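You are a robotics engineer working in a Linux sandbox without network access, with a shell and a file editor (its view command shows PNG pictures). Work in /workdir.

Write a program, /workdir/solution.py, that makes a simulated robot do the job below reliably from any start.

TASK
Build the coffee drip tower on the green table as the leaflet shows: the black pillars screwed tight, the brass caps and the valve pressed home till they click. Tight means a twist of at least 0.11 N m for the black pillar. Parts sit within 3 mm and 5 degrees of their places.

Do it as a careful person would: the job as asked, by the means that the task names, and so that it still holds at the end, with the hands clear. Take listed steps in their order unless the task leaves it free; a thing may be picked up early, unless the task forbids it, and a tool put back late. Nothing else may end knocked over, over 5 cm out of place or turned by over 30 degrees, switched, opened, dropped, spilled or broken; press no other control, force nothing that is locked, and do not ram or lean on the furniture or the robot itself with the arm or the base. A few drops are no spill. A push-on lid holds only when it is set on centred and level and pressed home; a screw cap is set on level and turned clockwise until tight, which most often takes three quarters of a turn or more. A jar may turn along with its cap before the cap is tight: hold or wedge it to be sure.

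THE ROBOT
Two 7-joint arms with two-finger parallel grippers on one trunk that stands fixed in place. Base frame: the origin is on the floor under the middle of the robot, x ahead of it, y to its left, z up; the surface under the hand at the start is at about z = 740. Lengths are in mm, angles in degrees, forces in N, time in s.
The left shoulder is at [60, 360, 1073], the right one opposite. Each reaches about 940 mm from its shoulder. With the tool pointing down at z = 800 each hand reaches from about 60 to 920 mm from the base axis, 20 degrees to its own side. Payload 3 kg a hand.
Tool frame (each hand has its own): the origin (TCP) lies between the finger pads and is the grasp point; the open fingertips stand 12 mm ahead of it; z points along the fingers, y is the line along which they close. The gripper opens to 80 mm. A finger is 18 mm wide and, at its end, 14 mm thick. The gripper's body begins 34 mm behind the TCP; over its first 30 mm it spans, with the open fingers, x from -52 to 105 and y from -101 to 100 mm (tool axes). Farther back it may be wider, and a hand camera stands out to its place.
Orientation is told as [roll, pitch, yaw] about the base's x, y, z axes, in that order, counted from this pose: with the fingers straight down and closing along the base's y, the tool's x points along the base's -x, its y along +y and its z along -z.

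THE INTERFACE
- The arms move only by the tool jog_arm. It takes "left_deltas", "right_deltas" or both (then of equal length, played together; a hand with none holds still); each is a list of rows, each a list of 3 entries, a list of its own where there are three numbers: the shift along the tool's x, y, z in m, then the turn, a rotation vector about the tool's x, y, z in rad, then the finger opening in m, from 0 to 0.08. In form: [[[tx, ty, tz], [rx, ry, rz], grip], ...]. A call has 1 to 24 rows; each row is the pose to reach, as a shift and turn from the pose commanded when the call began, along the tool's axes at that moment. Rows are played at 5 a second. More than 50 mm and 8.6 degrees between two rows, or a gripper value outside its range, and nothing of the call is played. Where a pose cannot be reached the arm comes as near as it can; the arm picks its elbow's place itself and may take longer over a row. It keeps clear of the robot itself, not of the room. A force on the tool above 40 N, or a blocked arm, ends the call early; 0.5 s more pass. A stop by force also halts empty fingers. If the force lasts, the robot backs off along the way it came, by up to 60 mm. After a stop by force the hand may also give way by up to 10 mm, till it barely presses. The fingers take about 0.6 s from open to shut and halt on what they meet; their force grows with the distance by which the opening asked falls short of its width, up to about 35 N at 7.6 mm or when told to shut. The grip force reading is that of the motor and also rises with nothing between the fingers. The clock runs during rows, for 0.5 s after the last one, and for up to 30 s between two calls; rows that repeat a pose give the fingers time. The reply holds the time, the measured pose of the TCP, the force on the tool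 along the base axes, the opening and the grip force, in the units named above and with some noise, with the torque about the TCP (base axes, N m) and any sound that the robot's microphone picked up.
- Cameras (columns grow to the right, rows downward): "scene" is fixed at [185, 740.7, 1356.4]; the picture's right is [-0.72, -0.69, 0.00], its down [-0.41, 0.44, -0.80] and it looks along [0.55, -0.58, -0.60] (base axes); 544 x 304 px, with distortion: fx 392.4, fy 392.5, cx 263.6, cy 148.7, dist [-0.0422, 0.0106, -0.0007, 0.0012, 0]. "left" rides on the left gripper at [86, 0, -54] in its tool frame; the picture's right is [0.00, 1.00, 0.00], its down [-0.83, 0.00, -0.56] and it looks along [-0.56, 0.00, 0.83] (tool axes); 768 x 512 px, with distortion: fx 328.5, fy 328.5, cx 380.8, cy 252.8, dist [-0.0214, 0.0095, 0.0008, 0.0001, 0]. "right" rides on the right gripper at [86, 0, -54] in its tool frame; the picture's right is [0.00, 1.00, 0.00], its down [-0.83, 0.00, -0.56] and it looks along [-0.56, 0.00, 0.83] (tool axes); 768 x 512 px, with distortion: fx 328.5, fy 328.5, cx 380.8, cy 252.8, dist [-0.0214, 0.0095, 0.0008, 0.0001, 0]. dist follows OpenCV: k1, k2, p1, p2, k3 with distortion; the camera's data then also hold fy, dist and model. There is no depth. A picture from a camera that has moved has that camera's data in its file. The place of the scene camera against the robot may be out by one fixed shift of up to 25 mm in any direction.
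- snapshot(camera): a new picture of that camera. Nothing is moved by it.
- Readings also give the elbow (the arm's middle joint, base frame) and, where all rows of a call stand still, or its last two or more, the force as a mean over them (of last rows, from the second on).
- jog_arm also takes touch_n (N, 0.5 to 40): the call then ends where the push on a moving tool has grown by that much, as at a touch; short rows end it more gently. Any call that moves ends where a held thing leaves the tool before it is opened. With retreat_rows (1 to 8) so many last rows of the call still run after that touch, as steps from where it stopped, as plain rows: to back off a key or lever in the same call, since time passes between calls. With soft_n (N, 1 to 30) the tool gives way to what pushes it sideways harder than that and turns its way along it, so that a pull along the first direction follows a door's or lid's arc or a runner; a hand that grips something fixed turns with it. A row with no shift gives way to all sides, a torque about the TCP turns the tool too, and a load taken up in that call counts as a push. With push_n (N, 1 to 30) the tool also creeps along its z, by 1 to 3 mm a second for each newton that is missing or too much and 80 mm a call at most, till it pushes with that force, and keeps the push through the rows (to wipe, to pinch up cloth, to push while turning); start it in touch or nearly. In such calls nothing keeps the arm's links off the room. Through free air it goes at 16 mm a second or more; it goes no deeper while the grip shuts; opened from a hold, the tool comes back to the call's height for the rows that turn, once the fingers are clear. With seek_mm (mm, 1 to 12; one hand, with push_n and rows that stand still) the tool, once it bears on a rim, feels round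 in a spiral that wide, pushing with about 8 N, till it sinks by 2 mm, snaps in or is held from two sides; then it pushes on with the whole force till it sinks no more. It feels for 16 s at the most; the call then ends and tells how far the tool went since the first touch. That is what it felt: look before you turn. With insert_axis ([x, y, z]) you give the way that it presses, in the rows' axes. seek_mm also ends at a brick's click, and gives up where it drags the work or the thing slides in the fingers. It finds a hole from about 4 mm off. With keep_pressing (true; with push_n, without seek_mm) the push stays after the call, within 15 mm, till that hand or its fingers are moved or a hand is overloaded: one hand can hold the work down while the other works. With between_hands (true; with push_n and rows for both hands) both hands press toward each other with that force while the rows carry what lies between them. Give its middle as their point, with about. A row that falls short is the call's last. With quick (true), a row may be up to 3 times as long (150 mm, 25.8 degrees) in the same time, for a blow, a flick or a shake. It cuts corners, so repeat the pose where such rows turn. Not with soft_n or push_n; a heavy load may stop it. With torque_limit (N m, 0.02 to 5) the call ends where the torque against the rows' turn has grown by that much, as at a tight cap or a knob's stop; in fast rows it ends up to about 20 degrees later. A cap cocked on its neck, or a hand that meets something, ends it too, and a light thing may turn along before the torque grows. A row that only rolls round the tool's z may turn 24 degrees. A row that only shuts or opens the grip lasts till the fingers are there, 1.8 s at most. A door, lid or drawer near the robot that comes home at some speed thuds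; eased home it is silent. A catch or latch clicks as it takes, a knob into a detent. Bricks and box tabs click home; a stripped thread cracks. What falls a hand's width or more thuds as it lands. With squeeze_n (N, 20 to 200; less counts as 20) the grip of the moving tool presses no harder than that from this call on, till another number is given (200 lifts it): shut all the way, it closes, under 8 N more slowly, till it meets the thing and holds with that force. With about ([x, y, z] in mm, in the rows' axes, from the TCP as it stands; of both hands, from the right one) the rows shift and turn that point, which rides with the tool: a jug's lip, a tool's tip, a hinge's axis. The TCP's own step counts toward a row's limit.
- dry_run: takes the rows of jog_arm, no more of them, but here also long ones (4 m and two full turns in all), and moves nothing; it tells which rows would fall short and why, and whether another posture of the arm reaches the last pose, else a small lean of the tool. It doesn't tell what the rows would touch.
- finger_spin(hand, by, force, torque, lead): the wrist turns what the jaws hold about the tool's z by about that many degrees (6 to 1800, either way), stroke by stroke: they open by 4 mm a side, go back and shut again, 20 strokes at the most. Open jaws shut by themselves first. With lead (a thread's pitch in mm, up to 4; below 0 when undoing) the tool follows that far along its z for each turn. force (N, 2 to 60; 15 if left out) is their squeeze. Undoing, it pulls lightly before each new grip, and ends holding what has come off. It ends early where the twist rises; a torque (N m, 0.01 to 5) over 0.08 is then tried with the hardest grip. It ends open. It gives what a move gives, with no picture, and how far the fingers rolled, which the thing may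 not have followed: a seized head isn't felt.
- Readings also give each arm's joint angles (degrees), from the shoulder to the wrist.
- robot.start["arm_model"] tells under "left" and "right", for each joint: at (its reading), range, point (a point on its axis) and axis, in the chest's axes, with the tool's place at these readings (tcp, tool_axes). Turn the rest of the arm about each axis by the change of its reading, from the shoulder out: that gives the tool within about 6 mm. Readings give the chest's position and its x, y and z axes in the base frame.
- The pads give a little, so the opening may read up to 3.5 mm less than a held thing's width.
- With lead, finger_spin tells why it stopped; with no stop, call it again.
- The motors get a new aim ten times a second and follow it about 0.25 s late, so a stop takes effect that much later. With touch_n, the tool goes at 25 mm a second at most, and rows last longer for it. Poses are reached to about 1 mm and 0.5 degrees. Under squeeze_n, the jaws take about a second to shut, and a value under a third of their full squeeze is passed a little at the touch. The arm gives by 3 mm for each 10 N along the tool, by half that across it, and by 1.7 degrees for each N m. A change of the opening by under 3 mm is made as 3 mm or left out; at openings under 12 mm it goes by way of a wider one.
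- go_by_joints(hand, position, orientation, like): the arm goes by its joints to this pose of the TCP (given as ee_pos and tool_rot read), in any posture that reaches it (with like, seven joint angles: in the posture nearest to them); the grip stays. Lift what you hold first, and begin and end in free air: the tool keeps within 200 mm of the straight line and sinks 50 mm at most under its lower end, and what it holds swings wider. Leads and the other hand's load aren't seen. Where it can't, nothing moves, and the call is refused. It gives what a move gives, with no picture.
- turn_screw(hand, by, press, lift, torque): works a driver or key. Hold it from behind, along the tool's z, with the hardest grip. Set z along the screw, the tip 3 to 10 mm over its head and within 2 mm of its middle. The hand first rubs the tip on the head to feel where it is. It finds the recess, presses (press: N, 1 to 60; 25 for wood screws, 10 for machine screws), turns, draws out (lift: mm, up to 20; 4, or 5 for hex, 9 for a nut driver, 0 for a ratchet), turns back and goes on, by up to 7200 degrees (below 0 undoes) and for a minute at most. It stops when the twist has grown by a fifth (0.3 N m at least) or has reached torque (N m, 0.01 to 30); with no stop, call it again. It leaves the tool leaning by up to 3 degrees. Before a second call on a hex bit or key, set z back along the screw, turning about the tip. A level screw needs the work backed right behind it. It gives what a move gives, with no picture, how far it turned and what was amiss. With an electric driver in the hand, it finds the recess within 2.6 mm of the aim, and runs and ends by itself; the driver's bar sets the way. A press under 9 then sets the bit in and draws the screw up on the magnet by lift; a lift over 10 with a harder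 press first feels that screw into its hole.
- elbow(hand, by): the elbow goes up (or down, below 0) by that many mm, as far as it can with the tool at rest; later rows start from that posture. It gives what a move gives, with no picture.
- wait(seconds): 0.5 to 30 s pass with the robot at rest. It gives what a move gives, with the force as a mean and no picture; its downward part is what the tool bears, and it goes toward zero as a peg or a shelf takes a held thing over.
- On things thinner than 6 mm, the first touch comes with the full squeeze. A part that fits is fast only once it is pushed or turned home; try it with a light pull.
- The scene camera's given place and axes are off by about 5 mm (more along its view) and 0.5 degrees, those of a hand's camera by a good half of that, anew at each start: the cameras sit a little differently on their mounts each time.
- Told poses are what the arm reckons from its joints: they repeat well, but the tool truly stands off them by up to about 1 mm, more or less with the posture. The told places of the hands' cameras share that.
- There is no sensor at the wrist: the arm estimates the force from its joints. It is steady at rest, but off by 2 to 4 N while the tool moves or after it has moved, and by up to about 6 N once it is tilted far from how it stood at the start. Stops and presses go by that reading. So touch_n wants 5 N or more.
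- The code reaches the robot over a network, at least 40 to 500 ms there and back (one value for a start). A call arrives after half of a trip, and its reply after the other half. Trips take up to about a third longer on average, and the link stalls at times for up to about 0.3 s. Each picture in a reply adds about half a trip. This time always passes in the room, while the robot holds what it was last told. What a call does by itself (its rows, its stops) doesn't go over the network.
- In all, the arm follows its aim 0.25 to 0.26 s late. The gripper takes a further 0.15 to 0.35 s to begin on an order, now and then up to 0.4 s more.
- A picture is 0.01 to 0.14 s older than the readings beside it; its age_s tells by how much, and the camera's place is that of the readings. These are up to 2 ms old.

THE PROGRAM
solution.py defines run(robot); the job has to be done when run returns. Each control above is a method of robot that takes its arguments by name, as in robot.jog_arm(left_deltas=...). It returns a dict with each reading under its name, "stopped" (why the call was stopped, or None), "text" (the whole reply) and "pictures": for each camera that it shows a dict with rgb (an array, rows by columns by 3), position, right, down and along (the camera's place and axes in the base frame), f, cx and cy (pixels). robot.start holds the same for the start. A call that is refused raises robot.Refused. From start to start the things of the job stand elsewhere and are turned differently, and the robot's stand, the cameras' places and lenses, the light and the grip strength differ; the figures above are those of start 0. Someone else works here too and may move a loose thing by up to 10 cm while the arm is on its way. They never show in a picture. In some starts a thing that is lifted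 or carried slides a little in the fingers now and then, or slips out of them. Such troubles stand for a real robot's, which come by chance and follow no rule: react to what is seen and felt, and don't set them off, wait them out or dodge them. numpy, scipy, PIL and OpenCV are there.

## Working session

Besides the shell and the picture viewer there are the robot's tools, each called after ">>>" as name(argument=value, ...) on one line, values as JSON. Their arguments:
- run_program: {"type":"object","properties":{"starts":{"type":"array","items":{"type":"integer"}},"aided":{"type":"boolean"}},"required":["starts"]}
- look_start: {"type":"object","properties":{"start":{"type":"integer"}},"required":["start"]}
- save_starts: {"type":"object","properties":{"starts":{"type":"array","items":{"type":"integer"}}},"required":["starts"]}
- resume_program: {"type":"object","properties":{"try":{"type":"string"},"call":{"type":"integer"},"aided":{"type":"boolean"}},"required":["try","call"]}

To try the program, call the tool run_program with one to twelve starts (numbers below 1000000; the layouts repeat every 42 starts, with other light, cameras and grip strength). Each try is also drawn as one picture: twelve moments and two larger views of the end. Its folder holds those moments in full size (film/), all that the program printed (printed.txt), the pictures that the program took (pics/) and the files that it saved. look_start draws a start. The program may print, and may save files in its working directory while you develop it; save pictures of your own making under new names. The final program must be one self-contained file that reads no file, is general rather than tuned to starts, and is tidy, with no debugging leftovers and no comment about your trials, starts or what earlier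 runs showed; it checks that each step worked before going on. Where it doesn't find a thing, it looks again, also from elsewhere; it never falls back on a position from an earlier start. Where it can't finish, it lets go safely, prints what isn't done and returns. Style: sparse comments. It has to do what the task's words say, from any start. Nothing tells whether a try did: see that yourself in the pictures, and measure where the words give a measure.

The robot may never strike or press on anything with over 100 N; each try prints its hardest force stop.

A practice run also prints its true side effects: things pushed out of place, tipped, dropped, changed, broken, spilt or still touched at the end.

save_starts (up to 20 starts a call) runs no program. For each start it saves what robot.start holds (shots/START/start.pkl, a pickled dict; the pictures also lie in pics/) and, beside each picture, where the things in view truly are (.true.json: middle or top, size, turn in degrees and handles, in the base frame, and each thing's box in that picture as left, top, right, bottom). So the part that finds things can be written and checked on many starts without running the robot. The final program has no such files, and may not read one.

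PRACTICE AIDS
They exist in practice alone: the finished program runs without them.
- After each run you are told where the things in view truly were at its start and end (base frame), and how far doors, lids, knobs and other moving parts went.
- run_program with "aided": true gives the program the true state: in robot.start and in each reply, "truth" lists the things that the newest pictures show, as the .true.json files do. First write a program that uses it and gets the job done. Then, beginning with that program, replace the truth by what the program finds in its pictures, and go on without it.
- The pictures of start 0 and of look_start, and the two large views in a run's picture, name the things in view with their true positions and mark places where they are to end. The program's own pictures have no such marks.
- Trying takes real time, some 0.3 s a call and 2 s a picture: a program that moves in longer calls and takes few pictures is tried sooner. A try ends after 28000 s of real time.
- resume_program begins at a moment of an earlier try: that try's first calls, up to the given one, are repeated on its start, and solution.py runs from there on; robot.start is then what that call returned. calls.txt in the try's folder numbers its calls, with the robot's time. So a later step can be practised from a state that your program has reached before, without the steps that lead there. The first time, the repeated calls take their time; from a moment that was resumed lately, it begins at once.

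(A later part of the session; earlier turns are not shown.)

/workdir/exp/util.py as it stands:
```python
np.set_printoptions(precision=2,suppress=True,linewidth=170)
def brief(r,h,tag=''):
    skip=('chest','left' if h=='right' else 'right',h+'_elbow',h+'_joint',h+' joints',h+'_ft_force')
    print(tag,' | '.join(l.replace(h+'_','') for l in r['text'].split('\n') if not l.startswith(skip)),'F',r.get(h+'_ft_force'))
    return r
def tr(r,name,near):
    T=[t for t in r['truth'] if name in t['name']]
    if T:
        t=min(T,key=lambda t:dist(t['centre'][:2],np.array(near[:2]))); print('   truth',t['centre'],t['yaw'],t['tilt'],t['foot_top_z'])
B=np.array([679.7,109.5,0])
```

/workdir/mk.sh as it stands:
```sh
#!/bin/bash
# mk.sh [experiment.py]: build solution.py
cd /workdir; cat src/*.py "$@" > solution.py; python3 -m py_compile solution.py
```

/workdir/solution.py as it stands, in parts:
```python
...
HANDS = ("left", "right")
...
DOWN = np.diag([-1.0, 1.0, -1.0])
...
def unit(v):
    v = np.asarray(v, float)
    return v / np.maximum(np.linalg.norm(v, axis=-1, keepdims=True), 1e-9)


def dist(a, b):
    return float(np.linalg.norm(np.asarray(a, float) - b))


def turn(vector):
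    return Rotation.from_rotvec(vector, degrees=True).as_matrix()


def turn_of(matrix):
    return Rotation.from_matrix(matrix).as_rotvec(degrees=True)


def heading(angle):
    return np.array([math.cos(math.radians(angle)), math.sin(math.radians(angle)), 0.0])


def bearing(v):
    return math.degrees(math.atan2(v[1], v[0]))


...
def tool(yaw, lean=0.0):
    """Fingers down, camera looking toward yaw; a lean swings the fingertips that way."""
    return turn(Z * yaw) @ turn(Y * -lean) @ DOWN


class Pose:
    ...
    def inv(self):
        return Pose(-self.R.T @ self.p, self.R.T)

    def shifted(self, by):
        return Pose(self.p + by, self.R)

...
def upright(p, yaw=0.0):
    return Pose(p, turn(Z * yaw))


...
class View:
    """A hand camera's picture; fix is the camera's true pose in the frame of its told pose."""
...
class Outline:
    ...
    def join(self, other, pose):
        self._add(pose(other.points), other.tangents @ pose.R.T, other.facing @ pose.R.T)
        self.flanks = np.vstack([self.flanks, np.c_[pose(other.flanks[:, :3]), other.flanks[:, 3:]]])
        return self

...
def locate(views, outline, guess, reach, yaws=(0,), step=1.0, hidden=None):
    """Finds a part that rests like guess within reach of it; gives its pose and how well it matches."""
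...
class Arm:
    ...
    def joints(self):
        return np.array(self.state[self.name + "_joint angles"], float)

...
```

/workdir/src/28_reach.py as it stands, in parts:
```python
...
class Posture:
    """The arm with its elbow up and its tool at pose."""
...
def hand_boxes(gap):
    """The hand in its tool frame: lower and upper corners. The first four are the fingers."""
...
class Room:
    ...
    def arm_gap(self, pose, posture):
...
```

View /workdir/tmp/m.png

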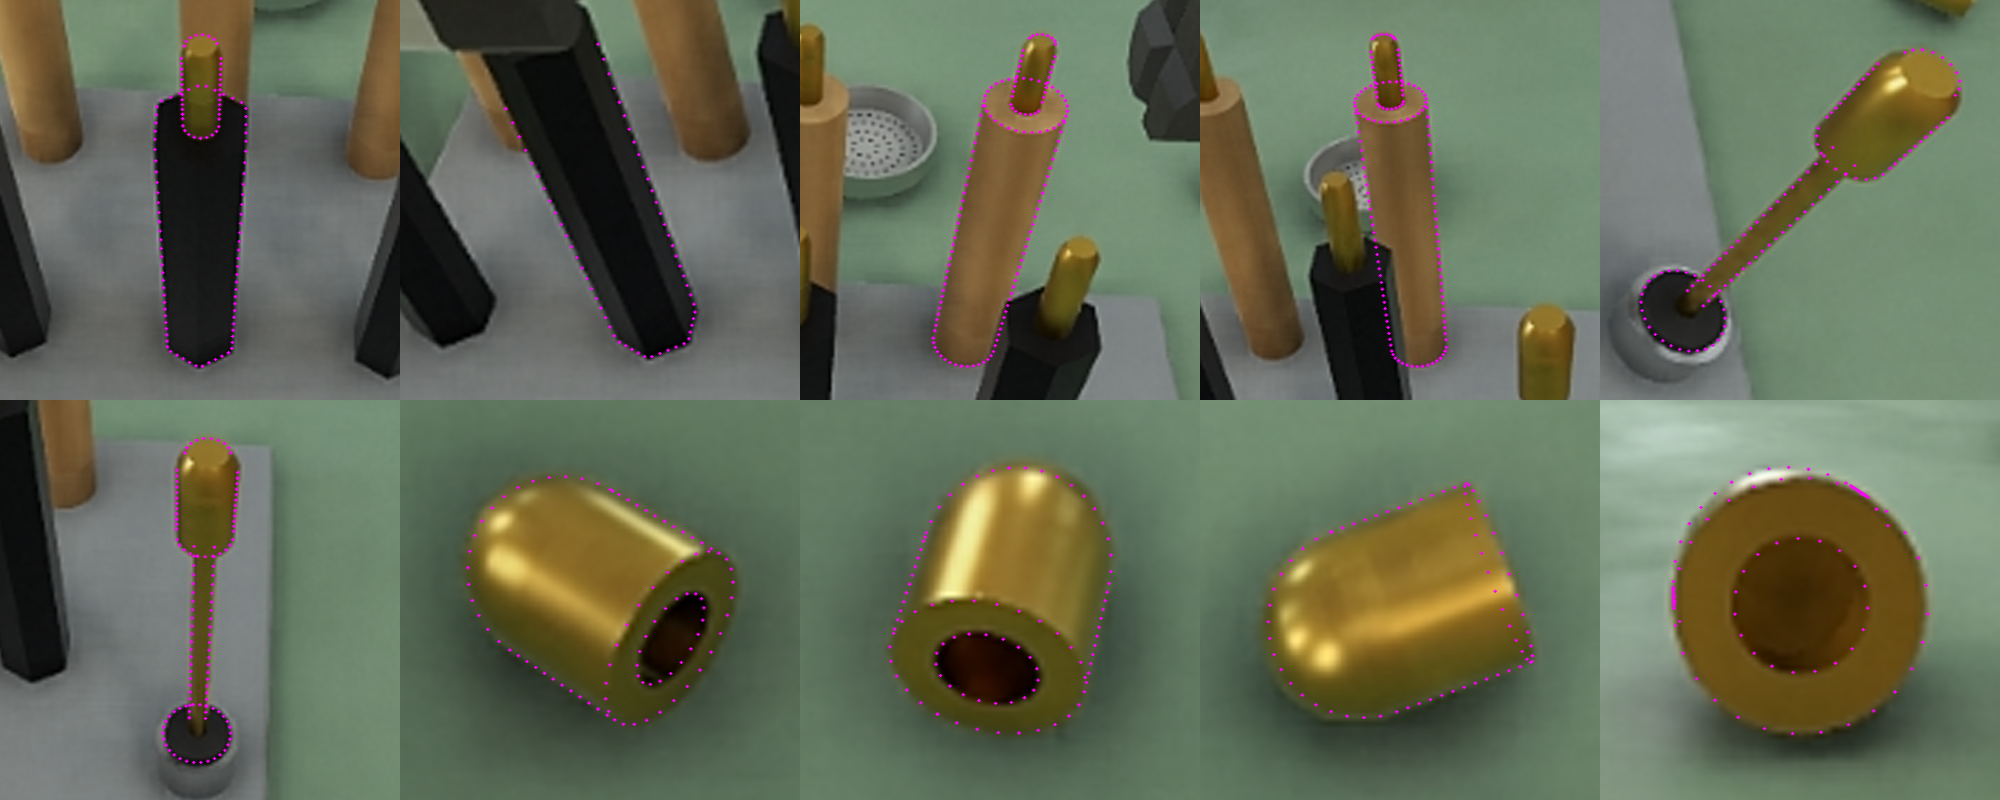

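```bash
cd /workdir
cat > src/30_arm.py <<'E'
# ---------------------------------------------------------------- the arms

def between(a, b, share):
    return Pose(a.p + (b.p - a.p) * share, a.R @ turn(turn_of(a.R.T @ b.R) * share))


def steps_to(a, b, shift=40.0, twist=7.5):
    turning = turn_of(a.R.T @ b.R)
    count = max(1, math.ceil(dist(a.p, b.p) / shift), math.ceil(np.linalg.norm(turning) / twist))
    shares = np.arange(1, count + 1)[:, None] / count
    return [Pose(p, a.R @ R) for p, R in zip(a.p + (b.p - a.p) * shares, turn(turning * shares))]


class Arm:
    def __init__(self, robot, name, state):
        self.robot, self.name, self.state = robot, name, state
        self.opening = min(80.0, self.gap)
        self.fix = Pose(np.zeros(3))
        self.part = self.hold = None
        self.heard = ""

    @property
    def pose(self):
        rpy = Rotation.from_euler("xyz", self.state[self.name + "_tool_rot"], degrees=True)
        return Pose(self.state[self.name + "_ee_pos"], rpy.as_matrix() @ DOWN)

    @property
    def gap(self):
        return float(self.state[self.name + "_finger_gap"])

    @property
    def force(self):
        return np.array(self.state[self.name + "_ft_force"], float)

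    @property
    def boxes(self):
        return hand_boxes(self.gap) if self.part is None else loaded_boxes(self.part.kind, self.hold)

    def call(self, control, **arguments):
        reply = getattr(self.robot, control)(**arguments)
        self.state.update(reply)
        self.heard += "".join(line for line in reply["text"].splitlines() if "click" in line)
        return reply

    def rows(self, poses):
        back = self.pose.inv()
        moves = [back @ pose for pose in poses]
        return [[(m.p / 1000).tolist(), np.radians(turn_of(m.R)).tolist(), self.opening / 1000] for m in moves]

    def jog(self, poses, **options):
        return self.call("jog_arm", **{self.name + "_deltas": self.rows(poses)}, **options)

    def move(self, *stations, shift=40.0, **options):
        """Goes through the stations in straight lines, easing in and out of each; gives why it stopped, if it did."""
        poses = []
        for a, b in zip((self.pose, *stations), stations):
            steps = steps_to(a, b, shift)
            if len(steps) > 2 and shift > 10:
                steps = [between(a, steps[0], 0.4), *steps[:-1], between(steps[-2], b, 0.6), b]
            poses += steps + [b] * (b is not stations[-1])
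        for i in range(0, len(poses), 24):
            stopped = self.jog(poses[i:i + 24], **options)["stopped"]
            if stopped:
                return stopped
        return None

    def reaches(self, *poses):
        reply = self.robot.dry_run(**{self.name + "_deltas": self.rows(poses)})
        return "short" not in reply["text"]

    def grip(self, opening, **options):
        self.opening = float(np.clip(opening, 0, 80))
        self.jog([self.pose] * 2, **options)

    def look(self):
        return View(self.robot.snapshot(camera=self.name)["pictures"][self.name], self.gap, self.fix)


E
cat > src/40_plan.py <<'E'
# ---------------------------------------------------------------- planning

def loaded_boxes(kind, hold):
    skin = hold(kind.skin)
    return np.concatenate([hand_boxes(kind.width), [[skin.min(0), skin.max(0)]]])


def clearance(room, hand, pose, boxes):
    """The least gap round hand, load and arm; below 0 out of reach."""
    posture = Posture(hand, pose)
    return min(room.gaps(pose, boxes).min(), room.arm_gap(pose, posture) + 5) if posture.feasible else -1.0


def facing_out(hand, p):
    return tool(bearing(p - SHOULDER[hand]))


def route(room, hand, start, goal, boxes):
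    """The shortest clear way from a family of ways over and round things, as a list of stations."""
    ends = [(pose.p, min(clearance(room, hand, pose, boxes), 25) - 1.5) for pose in (start, goal)]
    known = {}

    def passable(a, b):
        if (a, b) not in known:
            known[a, b] = all(clearance(room, hand, pose, boxes) >= min([22] + [gap + 0.2 * dist(p, pose.p) for p, gap in ends])
                              for pose in steps_to(a, b, 16, 6)[::-1])
        return known[a, b]

    def refuges(pose):
        inward = unit((SHOULDER[hand] - pose.p) * [1, 1, 0])
        spots = [(pose.p + Z * up + inward * pull, pull) for up in (0, 50, 110, 180, 270, 370) for pull in (0, 70, 150, 280)]
        found = [Pose(p, pose.R) for p, pull in spots[1:] if pull < 200]
        found += [Pose(p, facing_out(hand, p)) for p, pull in spots[1:]]
        return [pose] + [spot for spot in found if spot.p[2] < 1260 and clearance(room, hand, spot, boxes) >= 22]

    def effort(a, b):
        return dist(a.p, b.p) + 2.5 * math.degrees(math.acos(np.clip((np.sum(a.R * b.R) - 1) / 2, -1, 1))) + 40 * (a is not b)

    ways = sorted(itertools.product(refuges(start), refuges(goal)), key=lambda w: effort(start, w[0]) + effort(*w) + effort(w[1], goal))
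    for a, b in ways:
        if (a is start or passable(start, a)) and (b is goal or passable(b, goal)) and passable(a, b):
            return [a] * (a is not start) + [b] * (b is not goal) + [goal]
    return None


def hold_on(kind, lean, side=0):
    """An upright part's pose in the frame of a tool that holds it; side is for the rings, which are held by their wall."""
    s, c = abs(math.sin(math.radians(lean))), math.cos(math.radians(lean))
    R = tool(0, lean)
    grasp = Pose(Z * (kind.tip + 12 * c + 9 * s) - R[:, 2] * [3.5, 3.5, 0], R)
    if kind is RING:
        grasp = upright(heading(60) * 31.4, 60 + 90 * side) @ grasp
    return grasp.inv()


def hold_lying(part, lean, end):
    """The same for a part on its side; the camera looks toward its top (end 1) or its foot (end -1)."""
    kind = part.kind
    s, c = abs(math.sin(math.radians(lean))), math.cos(math.radians(lean))
    R = tool(bearing(end * part.pose.axis), lean)
    spot = part.pose(Z * (10.5 if kind is CAP else kind.tip + 6))
    p = spot - 3.5 * R[:, 2]
    p[2] = max(p[2], part.floor + 1.2 + 12 * c + 9 * s)
    return Pose(p, R).inv() @ part.pose


def awkwardness(room, hand, pose, gap, approach):
    """The cost of working at pose and of coming there along approach; infinite where that can't be done."""
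    boxes, cost, least = hand_boxes(gap), 0.0, 40.0
    for share in np.linspace(0, 1, 2 + int(np.linalg.norm(approach) / 25)):
        spot = pose.shifted(approach * share)
        posture = Posture(hand, spot)
        if not posture.feasible:
            return math.inf
        gaps = room.gaps(spot, boxes)
        if gaps[:4].min() < 0.9 or gaps[4:].min() < 2.5:
            return math.inf
        least = min(least, gaps[:4].min() + 6, gaps[4:].min(), room.arm_gap(spot, posture))
        if least < 2.5:
            return math.inf
        cost = max(cost, posture.strain)
    return cost + 30 / least


E
cat > exp/e3.py <<'E'
CAL={'left':[0.26,1.208,0.938,-0.074,0.13,-0.052],'right':[0.163,2.159,-4.491,-0.224,0.12,-0.025]}
def setup(robot):
    st=dict(robot.start); A={h:Arm(robot,h,st) for h in HANDS}
    for h in HANDS: A[h].fix=Pose(CAL[h][:3],turn(CAL[h][3:]))
    return A['left'],A['right']
def tz(a,tag): 
    print(tag,'F',a.force,'T',a.state[a.name+'_ft_torque'],'yaw',round(a.pose.yaw,1),a.pose.p,a.gap)
def run(robot):
    l,a=setup(robot)
    l.move(Pose([450,400,1050],tool(0)))
    base=upright([679.7,109.5,740])
    a.opening=36
    T=Pose([625,-14,900],tool(-4)); a.move(T.shifted(Z*50),T)
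    T=Pose([625,-14,849],tool(-4)); a.move(T,shift=15); a.grip(0); a.move(T.shifted(Z*120))
    S=base([-29,-50.2,0]); T=Pose(S+Z*(34+97+5),tool(26)); a.move(T.shifted(Z*80),T)
    print(a.move(T.shifted(-Z*20),shift=2,touch_n=6)); tz(a,'touch')
    r=brief(a.call('finger_spin',hand='right',by=1800,force=25,torque=0.06,lead=1.0),'right','spin'); tr(robot.snapshot(camera='right'),'black',S)
    a.grip(0); tz(a,'grip')
    T=a.pose
    brief(a.jog([T]*3,push_n=20,keep_pressing=True),'right','push')
    for i in range(14):
        r=a.jog([Pose(a.pose.p,turn(Z*-4)@a.pose.R)]*3,push_n=20,keep_pressing=True); tz(a,'t'); 
        if r['stopped'] or 'sound' in r['text']: brief(r,'right')
        if i%3==2: tr(r,'black',S)
    v=a.look(); print(locate([v],BASE.outline,base,6,np.arange(-30,30,2))[0].yaw)
E
./mk.sh exp/util.py exp/e3.py
```

```text
(no output)
```

>>> run_program(starts=[0], aided=true)

```text
start 0: the program ran to its end; ended at 93 s after 26 calls; force stops 0; side effects: ct leg1 is still touched; picture: runs/010_start0/film.png
truly, at the start (base frame, mm): beech pillar middle [695.0, -19.0, 811.0], turned -94.0 degrees; beech pillar middle [691.0, -74.0, 811.0], turned -94.0 degrees; beech pillar middle [688.0, -128.0, 811.0], turned -94.0 degrees; walnut ring middle [494.0, 274.0, 745.0], turned 28.0 degrees; walnut ring middle [801.0, 288.0, 745.0], turned -92.0 degrees; amber carafe middle [637.0, 487.0, 774.0], turned -18.0 degrees; grounds glass middle [631.0, 380.0, 774.0], turned 113.0 degrees; blue drip tank middle [738.0, 415.0, 779.0], turned 90.0 degrees; stem filter middle [796.0, 178.0, 766.0], turned -166.0 degrees; drip spreader middle [790.0, -100.0, 748.0], turned -30.0 degrees; tank cover middle [535.0, 118.0, 748.0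], turned -176.0 degrees; black pillar middle [625.0, -14.0, 814.0], turned -94.0 degrees; brass cap middle [768.0, -244.0, 748.0], turned 59.0 degrees; black pillar middle [622.0, -69.0, 814.0], turned -94.0 degrees; brass cap middle [683.0, -278.0, 748.0], turned 47.0 degrees; black pillar middle [618.0, -124.0, 814.0], turned -94.0 degrees
truly, at the end (base frame, mm): beech pillar middle [695.0, -19.0, 811.0], turned -94.0 degrees; beech pillar middle [691.0, -74.0, 811.0], turned -94.0 degrees; beech pillar middle [688.0, -128.0, 811.0], turned -94.0 degrees; walnut ring middle [494.0, 274.0, 745.0], turned 28.0 degrees; walnut ring middle [801.0, 288.0, 745.0], turned -92.0 degrees; amber carafe middle [637.0, 487.0, 774.0], turned -18.0 degrees; grounds glass middle [631.0, 380.0, 774.0], turned 113.0 degrees; blue drip tank middle [738.0, 415.0, 779.0], turned 90.0 degrees; stem filter middle [796.0, 178.0, 766.0], turned -166.0 degrees; drip spreader middle [790.0, -100.0, 748.0], turned -30.0 degrees; tank cover middle [535.0, 118.0, 748.0], turned -176.0 degrees; black pillar middle [651.0, 59.0, 827.0], turned 155.0 degrees; brass cap middle [768.0, -244.0, 748.0], turned 59.0 degrees; black pillar middle [622.0, -69.0, 814.0], turned -94.0 degrees; black pillar middle [618.0, -124.0, 814.0], turned -94.0 degrees; brass cap middle [798.0, -34.0, 748.0], turned 6.0 degrees
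stopped in row 8 (right hand): the force on the tool changed by as much as was asked; the commanded pose now lies on the row's line, as far along as the tool got
touch F [1.6 2.4 0.6] T [-0.4, 0.3, -0.07] yaw -153.9 [650.2  59.2 864.3] 18.7
spin clock: 74.9 | ee_pos: [651.1, 59.2, 862.5] | tool_rot: [-0.1, 0.4, -84.4] | mean force: [1.77, 1.82, -0.54] | ft_torque: [-0.15, 0.05, -0.05] | finger_gap: 29.8 | gripper_force: 0.0 | fingers rolled: 830.0 | strokes: 6 F [1.8, 1.9, -0.5]
   truth [651.0, 59.0, 827.0] -174.0 0 [765.0, 889.0]
grip F [ 1.7  1.8 -0.5] T [-0.13, 0.02, -0.03] yaw 95.6 [651.1  59.2 862.5] 18.7
push clock: 77.8 | ee_pos: [651.2, 59.3, 862.5] | tool_rot: [0.0, 0.5, -84.4] | mean force: [-4.3, -2.57, 15.19] | still pressing with: 20 | ft_torque: [-0.3, 0.19, -0.06] | finger_gap: 18.7 | gripper_force: 34.9 F [-6.5, -4.2, 20.3]
t F [-5.5 -3.5 18.4] T [-0.13, 0.39, -0.04] yaw 91.6 [651.2  59.3 862.4] 18.7
t F [-6.9 -4.4 18.8] T [-0.18, 0.13, 0.08] yaw 87.8 [651.2  59.3 862.4] 18.7
t F [-5.9 -3.6 18.4] T [-0.1, -0.02, -0.01] yaw 83.6 [651.2  59.3 862.3] 18.7
   truth [651.0, 59.0, 827.0] 174.0 0 [765.0, 889.0]
t F [-6.  -4.2 20.3] T [-0.07, 0.22, -0.14] yaw 79.6 [651.2  59.3 862.1] 18.7
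t F [-5.9 -2.2 19.4] T [-0.29, 0.38, -0.13] yaw 75.5 [651.2  59.3 862. ] 18.7
t F [-3.3 -2.3 19. ] T [-0.19, 0.41, -0.2] yaw 71.9 [651.3  59.3 861.8] 18.7
   truth [651.0, 59.0, 827.0] 162.0 0 [765.0, 889.0]
t F [-4.7 -2.6 16.4] T [-0.22, 0.1, -0.26] yaw 67.8 [651.3  59.4 861.6] 18.7
t F [-4.9 -0.8 16.5] T [-0.23, -0.05, -0.06] yaw 65.4 [651.3  59.4 861.4] 18.7
t F [-6.5 -1.4 19.7] T [-0.23, -0.14, -0.14] yaw 65.3 [651.3  59.4 861.2] 18.7
   truth [651.0, 59.0, 827.0] 155.0 0 [765.0, 889.0]
t F [-6.3 -0.8 20. ] T [-0.41, -0.02, -0.1] yaw 65.3 [651.3  59.4 861.2] 18.7
t F [-6.  -0.7 20.5] T [-0.47, 0.05, -0.12] yaw 65.3 [651.3  59.4 861.2] 18.7
t F [-6.2 -0.8 20.6] T [-0.43, 0.0, -0.13] yaw 65.3 [651.3  59.4 861.2] 18.7
   truth [651.0, 59.0, 827.0] 155.0 0 [765.0, 889.0]
t F [-5.5 -0.5 20.5] T [-0.51, 0.08, -0.11] yaw 65.3 [651.3  59.4 861.2] 18.7
t F [-5.2 -0.8 20.5] T [-0.41, -0.04, -0.13] yaw 65.3 [651.3  59.4 861.2] 18.7
0.4183707132971252
```

```bash
cd /workdir && ls && cat mk.sh && wc -l src/*.py && cat src/10_head.py src/20_vision.py
```

```text
__pycache__
ba.py
dev.py
exp
lib0.py
mk.sh
mont.py
pics
runs
shots
solution.py
src
start0
tmp
truth.py
vis0.py
#!/bin/bash
# mk.sh [experiment.py]: build solution.py
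cd /workdir; cat src/*.py "$@" > solution.py; python3 -m py_compile solution.py
   90 src/10_head.py
  259 src/20_vision.py
   76 src/25_parts.py
   95 src/28_reach.py
   78 src/30_arm.py
   84 src/40_plan.py
  682 total
"""Builds the coffee drip tower. Lengths are in mm and angles in degrees, base frame, unless said otherwise."""
import itertools
import math

import cv2
import numpy as np
from scipy.optimize import least_squares
from scipy.spatial.transform import Rotation

HANDS = ("left", "right")
TABLE = 740.0
X, Y, Z = np.eye(3)
DOWN = np.diag([-1.0, 1.0, -1.0])
LENS = np.array([86.2, 0.0, -54.1])
GAZE = np.array([-0.562, 0.0, 0.827])
MOUNT = np.array([Y, np.cross(GAZE, Y), GAZE]).T


class Trouble(Exception):
    """A step did not work."""


def unit(v):
    v = np.asarray(v, float)
    return v / np.maximum(np.linalg.norm(v, axis=-1, keepdims=True), 1e-9)


def dist(a, b):
    return float(np.linalg.norm(np.asarray(a, float) - b))


def turn(vector):
    return Rotation.from_rotvec(vector, degrees=True).as_matrix()


def turn_of(matrix):
    return Rotation.from_matrix(matrix).as_rotvec(degrees=True)


def heading(angle):
    return np.array([math.cos(math.radians(angle)), math.sin(math.radians(angle)), 0.0])


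def bearing(v):
    return math.degrees(math.atan2(v[1], v[0]))


def wrap(angle, period=360.0):
    return (angle + period / 2) % period - period / 2


def angle_between(a, b):
    return math.degrees(math.acos(float(np.clip(unit(a) @ unit(b), -1, 1))))


def tool(yaw, lean=0.0):
    """Fingers down, camera looking toward yaw; a lean swings the fingertips that way."""
    return turn(Z * yaw) @ turn(Y * -lean) @ DOWN


class Pose:
    def __init__(self, p, R=None):
        self.p = np.array(p, float)
        self.R = np.eye(3) if R is None else np.array(R, float)

    def __matmul__(self, other):
        return Pose(self.p + self.R @ other.p, self.R @ other.R)

    def __call__(self, points):
        return np.asarray(points, float) @ self.R.T + self.p

    def inv(self):
        return Pose(-self.R.T @ self.p, self.R.T)

    def shifted(self, by):
        return Pose(self.p + by, self.R)

    @property
    def axis(self):
        return self.R[:, 2]

    @property
    def yaw(self):
        return bearing(self.R[:, 0])


def upright(p, yaw=0.0):
    return Pose(p, turn(Z * yaw))


# ---------------------------------------------------------------- pictures

class View:
    """A hand camera's picture; fix is the camera's true pose in the frame of its told pose."""

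    def __init__(self, picture, gap, fix):
        self.rgb = np.ascontiguousarray(picture["rgb"], np.uint8)
        u, _, vt = np.linalg.svd(np.array([picture[k] for k in ("right", "down", "along")], float).T)
        self.told = Pose(picture["position"], u @ vt)
        self.K = np.array([[picture["f"], 0, picture["cx"]], [0, picture.get("fy", picture["f"]), picture["cy"]], [0, 0, 1]])
        self.lens = np.array(picture.get("dist", np.zeros(5)), float)
        self.tool = self.told @ Pose(LENS, MOUNT).inv()
        self.gap = gap
        self.correct(fix)
        self._tensor = self._colours = None

    def correct(self, fix):
        self.cam = self.told @ fix
        self._clear = None

    def project(self, points):
        q = (np.asarray(points, float) - self.cam.p) @ self.cam.R
        depth = np.maximum(q[..., 2], 1.0)
        x, y = np.clip(q[..., 0] / depth, -3, 3), np.clip(q[..., 1] / depth, -3, 3)
        k1, k2, p1, p2, k3 = self.lens
        r = x * x + y * y
        radial = 1 + r * (k1 + r * (k2 + r * k3))
        u = self.K[0, 0] * (x * radial + 2 * p1 * x * y + p2 * (r + 2 * x * x)) + self.K[0, 2]
        v = self.K[1, 1] * (y * radial + p1 * (r + 2 * y * y) + 2 * p2 * x * y) + self.K[1, 2]
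        return np.where(q[..., 2:] > 1, np.stack([u, v], -1), -1e3)

    def rays(self, pixels):
        flat = cv2.undistortPoints(np.asarray(pixels, float).reshape(-1, 1, 2), self.K, self.lens)[:, 0]
        return unit(np.c_[flat, np.ones(len(flat))]) @ self.cam.R.T

    def on_plane(self, pixels, z):
        rays = self.rays(pixels)
        return self.cam.p + rays * ((z - self.cam.p[2]) / np.minimum(rays[:, 2:], -1e-3))

    @property
    def clear(self):
        """1 where the hand's own fingers do not hide the scene."""
        if self._clear is None:
            mask = np.ones(self.rgb.shape[:2], np.uint8)
            for side in (-1, 1):
                for near, far in zip(FINGER, FINGER[1:]):
                    corners = [(x * w, side * (self.gap / 2 + y), z) for z, w, *ys in (near, far) for y in ys for x in (-1, 1)]
                    cv2.fillConvexPoly(mask, cv2.convexHull(self.project(self.tool(corners)).astype(np.int32)), 0)
            mask[int(self.project(self.tool([17, 0, -34]))[1]):] = 0
            self._clear = cv2.erode(mask, np.ones((9, 9), np.uint8), borderValue=0)
        return self._clear

    def pick(self, image, pixels):
        h, w = image.shape[:2]
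        cols, rows = np.rint(pixels[..., 0]).astype(int), np.rint(pixels[..., 1]).astype(int)
        return image[np.clip(rows, 0, h - 1), np.clip(cols, 0, w - 1)]

    def sees(self, pixels):
        return self.pick(self.clear, pixels) > 0

    def edge(self, pixels, normals):
        """Strength, 0 to 1, of colour edges that run across these normals; pixels is (n, m, 2), normals (n, 2)."""
        if self._tensor is None:
            image = np.log(cv2.GaussianBlur(self.rgb.astype(np.float32), (0, 0), 0.8) + 30)
            grey = image.mean(2, keepdims=True)
            image = np.concatenate([grey, 1.2 * (image - grey)], 2)
            gx, gy = (cv2.Scharr(image, -1, a, 1 - a) / 32 for a in (1, 0))
            self._tensor = np.dstack([(gx * gx).sum(2), (gx * gy).sum(2), (gy * gy).sum(2)])
        maps = pixels.astype(np.float32)
        t = cv2.remap(self._tensor, maps[..., 0], maps[..., 1], cv2.INTER_CUBIC)
        nx, ny = normals[:, :1], normals[:, 1:]
        across = np.maximum(t[..., 0] * nx * nx + 2 * t[..., 1] * nx * ny + t[..., 2] * ny * ny, 0)
        along = np.maximum(t[..., 0] + t[..., 2] - across, 0)
        strength = np.maximum(np.sqrt(across) - 0.8 * np.sqrt(along), 0)
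        return strength / (strength + 0.025)


# z, half width, and inner and outer face beyond the half gap
FINGER = ((12.5, 9, 0, 14), (-5, 9.5, 0, 14), (-6, 9.5, 7, 15), (-22, 10.5, 12, 26), (-35, 11, 10, 26))


# ---------------------------------------------------------------- outlines of the parts

class Outline:
    """Sharp edges, plus the flanks of round pieces, whose outline depends on the eye."""

    def __init__(self):
        self.points, self.tangents, self.facing, self.averted = (np.zeros((0, 3)) for _ in range(4))
        self.flanks = np.zeros((0, 5))
        self.domes = []

    def _add(self, points, tangents, facing, averted=0.0):
        """The points show where the face with normal facing is in view and the one with normal averted is not."""
        self.points = np.vstack([self.points, points])
        self.tangents = np.vstack([self.tangents, np.broadcast_to(tangents, points.shape)])
        self.facing = np.vstack([self.facing, np.broadcast_to(facing, points.shape)])
        self.averted = np.vstack([self.averted, np.broadcast_to(averted, points.shape)])
        return self

    def circle(self, r, z, side=0, up=0, at=(0, 0), arc=(0, 360)):
        """side and up give the normal of the face that has to be in view: outward (or inward, below 0) and along z."""
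        count = max(4, int(math.radians(arc[1] - arc[0]) * r ** 0.6 * 1.3))
        a = np.radians(arc[0] + (np.arange(count) + 0.5) / count * (arc[1] - arc[0]))
        out = np.stack([np.cos(a), np.sin(a), 0 * a], 1)
        return self._add(out * r + [*at, z], np.cross(Z, out), out * side + Z * up)

    def line(self, a, b, facing=0.0, step=4, averted=0.0):
        count = max(2, int(dist(a, b) / step))
        return self._add(np.linspace(a, b, 2 * count + 1)[1::2], unit(np.subtract(b, a)), facing, averted)

    def crease(self, a, b, face, other):
        """An edge between two faces that counts only as a part of the silhouette."""
        return self.line(a, b, face, averted=other).line(a, b, other, averted=face)

    def dome(self, r, z):
        self.domes.append((r, Z * z))
        return self

    def flank(self, r, z0, z1, r1=None, at=(0, 0), step=3):
        r1 = r if r1 is None else r1
        share = np.linspace(0, 1, 2 * max(2, int((z1 - z0) / step)) + 1)[1::2]
        rows = [(*at, z0 + (z1 - z0) * s, r + (r1 - r) * s, (r1 - r) / (z1 - z0)) for s in share]
        self.flanks = np.vstack([self.flanks, rows])
        return self

    def join(self, other, pose):
        self._add(pose(other.points), *(v @ pose.R.T for v in (other.tangents, other.facing, other.averted)))
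        self.domes += [(r, pose(centre)) for r, centre in other.domes]
        self.flanks = np.vstack([self.flanks, np.c_[pose(other.flanks[:, :3]), other.flanks[:, 3:]]])
        return self

    def seen_from(self, eye):
        sight = unit(eye - self.points)
        shown = ((np.sum(self.facing * sight, 1) > 0.02) | ~self.facing.any(1)) & (np.sum(self.averted * sight, 1) <= 0.02)
        points, tangents = [self.points[shown]], [self.tangents[shown]]
        for r, centre in self.domes:
            to_eye = unit(eye - centre)
            across = unit(np.cross(to_eye, Z + 1e-6 * X))
            a = np.linspace(0, 2 * math.pi, 36, endpoint=False)[:, None]
            out = np.cos(a) * across + np.sin(a) * np.cross(to_eye, across)
            out = out[out[:, 2] > 0]
            points.append(centre + r * out)
            tangents.append(np.cross(to_eye, out))
        to_eye = eye - self.flanks[:, :3]
        reach = (self.flanks[:, 3] + self.flanks[:, 4] * to_eye[:, 2]) / np.maximum(np.hypot(*to_eye[:, :2].T), 1e-6)
        flanks, to_eye, reach = (a[abs(reach) < 0.95] for a in (self.flanks, to_eye, reach))
        for side in (-1, 1):
            a = np.arctan2(to_eye[:, 1], to_eye[:, 0]) + side * np.arccos(reach)
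            out = np.stack([np.cos(a), np.sin(a), 0 * a], 1)
            points.append(flanks[:, :3] + out * flanks[:, 3:4])
            tangents.append(unit(Z + out * flanks[:, 4:]))
        return np.vstack(points), np.vstack(tangents)


class Screen:
    """Tells which points lie behind solid pieces, given as pairs of a kind and its pose."""

    def __init__(self, things):
        self.things = [(kind.solids, pose.inv()) for kind, pose in things]

    def __call__(self, eye, points):
        hidden = np.zeros(len(points), bool)
        for solids, back in self.things:
            start = back(points)[:, None]
            run = back(eye) - start
            flat = start[..., :2] - solids[:, :2]
            a, b = (run[..., :2] ** 2).sum(-1) + 1e-9, (flat * run[..., :2]).sum(-1)
            root = np.sqrt(np.maximum(b * b - a * ((flat ** 2).sum(-1) - (solids[:, 2] - 0.9) ** 2), 0))
            rise = np.where(abs(run[..., 2]) < 1e-6, 1e-6, run[..., 2])
            low, high = (solids[:, 3] + 0.5 - start[..., 2]) / rise, (solids[:, 4] - 0.7 - start[..., 2]) / rise
            enter = np.maximum(np.maximum((-b - root) / a, np.minimum(low, high)), 0)
            leave = np.minimum(np.minimum((-b + root) / a, np.maximum(low, high)), 1)
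            hidden |= (leave > enter).any(1)
        return hidden


def trace(view, outline, pose, hidden=None):
    """The outline's points in view: in the part's frame, as pixels, and the outline's normals there."""
    points, tangents = outline.seen_from(pose.inv()(view.cam.p))
    pixels = view.project(pose(points))
    run = view.project(pose(points + 0.5 * tangents)) - pixels
    keep = view.sees(pixels) & (np.linalg.norm(run, axis=1) > 0.03)
    if hidden is not None:
        keep &= ~hidden(view.cam.p, pose(points))
    return points[keep], pixels[keep], unit(run[keep][:, ::-1] * [1, -1])


def match(views, outline, pose, shifts=np.zeros((1, 3)), hidden=None):
    """Mean edge strength along the outline, for each shift of the part."""
    total, count = np.zeros(len(shifts)), 0
    for view in views:
        points, _, normals = trace(view, outline, pose, hidden)
        if len(points):
            pixels = view.project(pose(points)[:, None] + shifts)
            total += (view.edge(pixels, normals) * view.sees(pixels)).sum(0)
            count += len(points)
    return total / max(count, 16)


def edge_targets(view, outline, pose, width, hidden=None):
    """For each outline point, the nearest strong edge along its normal, and a weight."""
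    points, pixels, normals = trace(view, outline, pose, hidden)
    if not len(points):
        return points, normals, np.zeros(0), np.zeros(0)
    steps = np.arange(-width - 0.5, width + 0.51, 0.25)
    strength = view.edge(pixels[:, None] + normals[:, None] * steps[:, None], normals)
    inner = strength[:, 1:-1]
    peaks = inner * ((inner >= strength[:, :-2]) & (inner > strength[:, 2:])) * np.exp(-0.5 * (steps[1:-1] / (1.2 * width)) ** 2)
    best = peaks.argmax(1) + 1
    near = np.clip(best[:, None] + np.arange(-3, 4), 0, len(steps) - 1)
    raw = np.take_along_axis(strength / (1.0001 - strength), near, 1)
    raw = np.maximum(raw - 0.7 * raw[:, 3:4], 0) + 1e-9
    offset = (raw * steps[near]).sum(1) / raw.sum(1)
    weight = np.clip((peaks.max(1) - 0.15) / 0.4, 0, 1)
    return points, normals, np.sum(pixels * normals, 1) + offset, weight


def settle(misfit, x, weight, spread, scale):
    """Robust least squares with a weak pull of each unknown toward zero."""
    x, pull = np.array(x, float), np.diag(1 / np.asarray(spread, float) ** 2)
    for _ in range(4):
        r = misfit(x)
        J = np.stack([(misfit(x + 0.01 * e) - r) / 0.01 for e in np.eye(len(x))], 1)
        w = weight / (1 + (r / scale) ** 2)
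        x = x - np.linalg.solve(J.T @ (J * w[:, None]) + pull, J.T @ (w * r) + pull @ x)
    return x


def refine(views, outline, placed, spread, hidden=None, widths=(3, 2, 1.5, 1.5)):
    """Fits the pose placed(x), from x = 0, to the edges in the views."""
    x = np.zeros(len(spread))
    for width in widths:
        data = [(view, *edge_targets(view, outline, placed(x), width, hidden)) for view in views]

        def misfit(y):
            pose = placed(y)
            return np.concatenate([np.sum(v.project(pose(p)) * n, 1) - goal for v, p, n, goal, _ in data])

        x = settle(misfit, x, np.concatenate([d[4] for d in data]), spread, 0.35 * width)
    return placed(x)


def grid(reach, step, a=X, b=Y):
    ticks = np.arange(-int(reach / step), int(reach / step) + 1) * step
    return (ticks[:, None, None] * a + ticks[None, :, None] * b).reshape(-1, 3)


def locate(views, outline, guess, reach, yaws=(0,), step=1.0, hidden=None):
    """Finds a part that rests like guess within reach of it; gives its pose and how well it matches."""
    shifts = grid(reach, step)
    turned = [Pose(guess.p, turn(Z * yaw) @ guess.R) for yaw in yaws]
    scores = np.array([match(views, outline, pose, shifts, hidden) for pose in turned])
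    i, j = np.unravel_index(scores.argmax(), scores.shape)
    start = turned[i].shifted(shifts[j])
    pose = refine(views, outline, lambda x: Pose(start.p + [x[0], x[1], 0], turn(Z * x[2]) @ start.R),
                  (5, 5, 10 if len(yaws) > 1 else 1e-3), hidden)
    return pose, float(match(views, outline, pose, hidden=hidden)[0])
```

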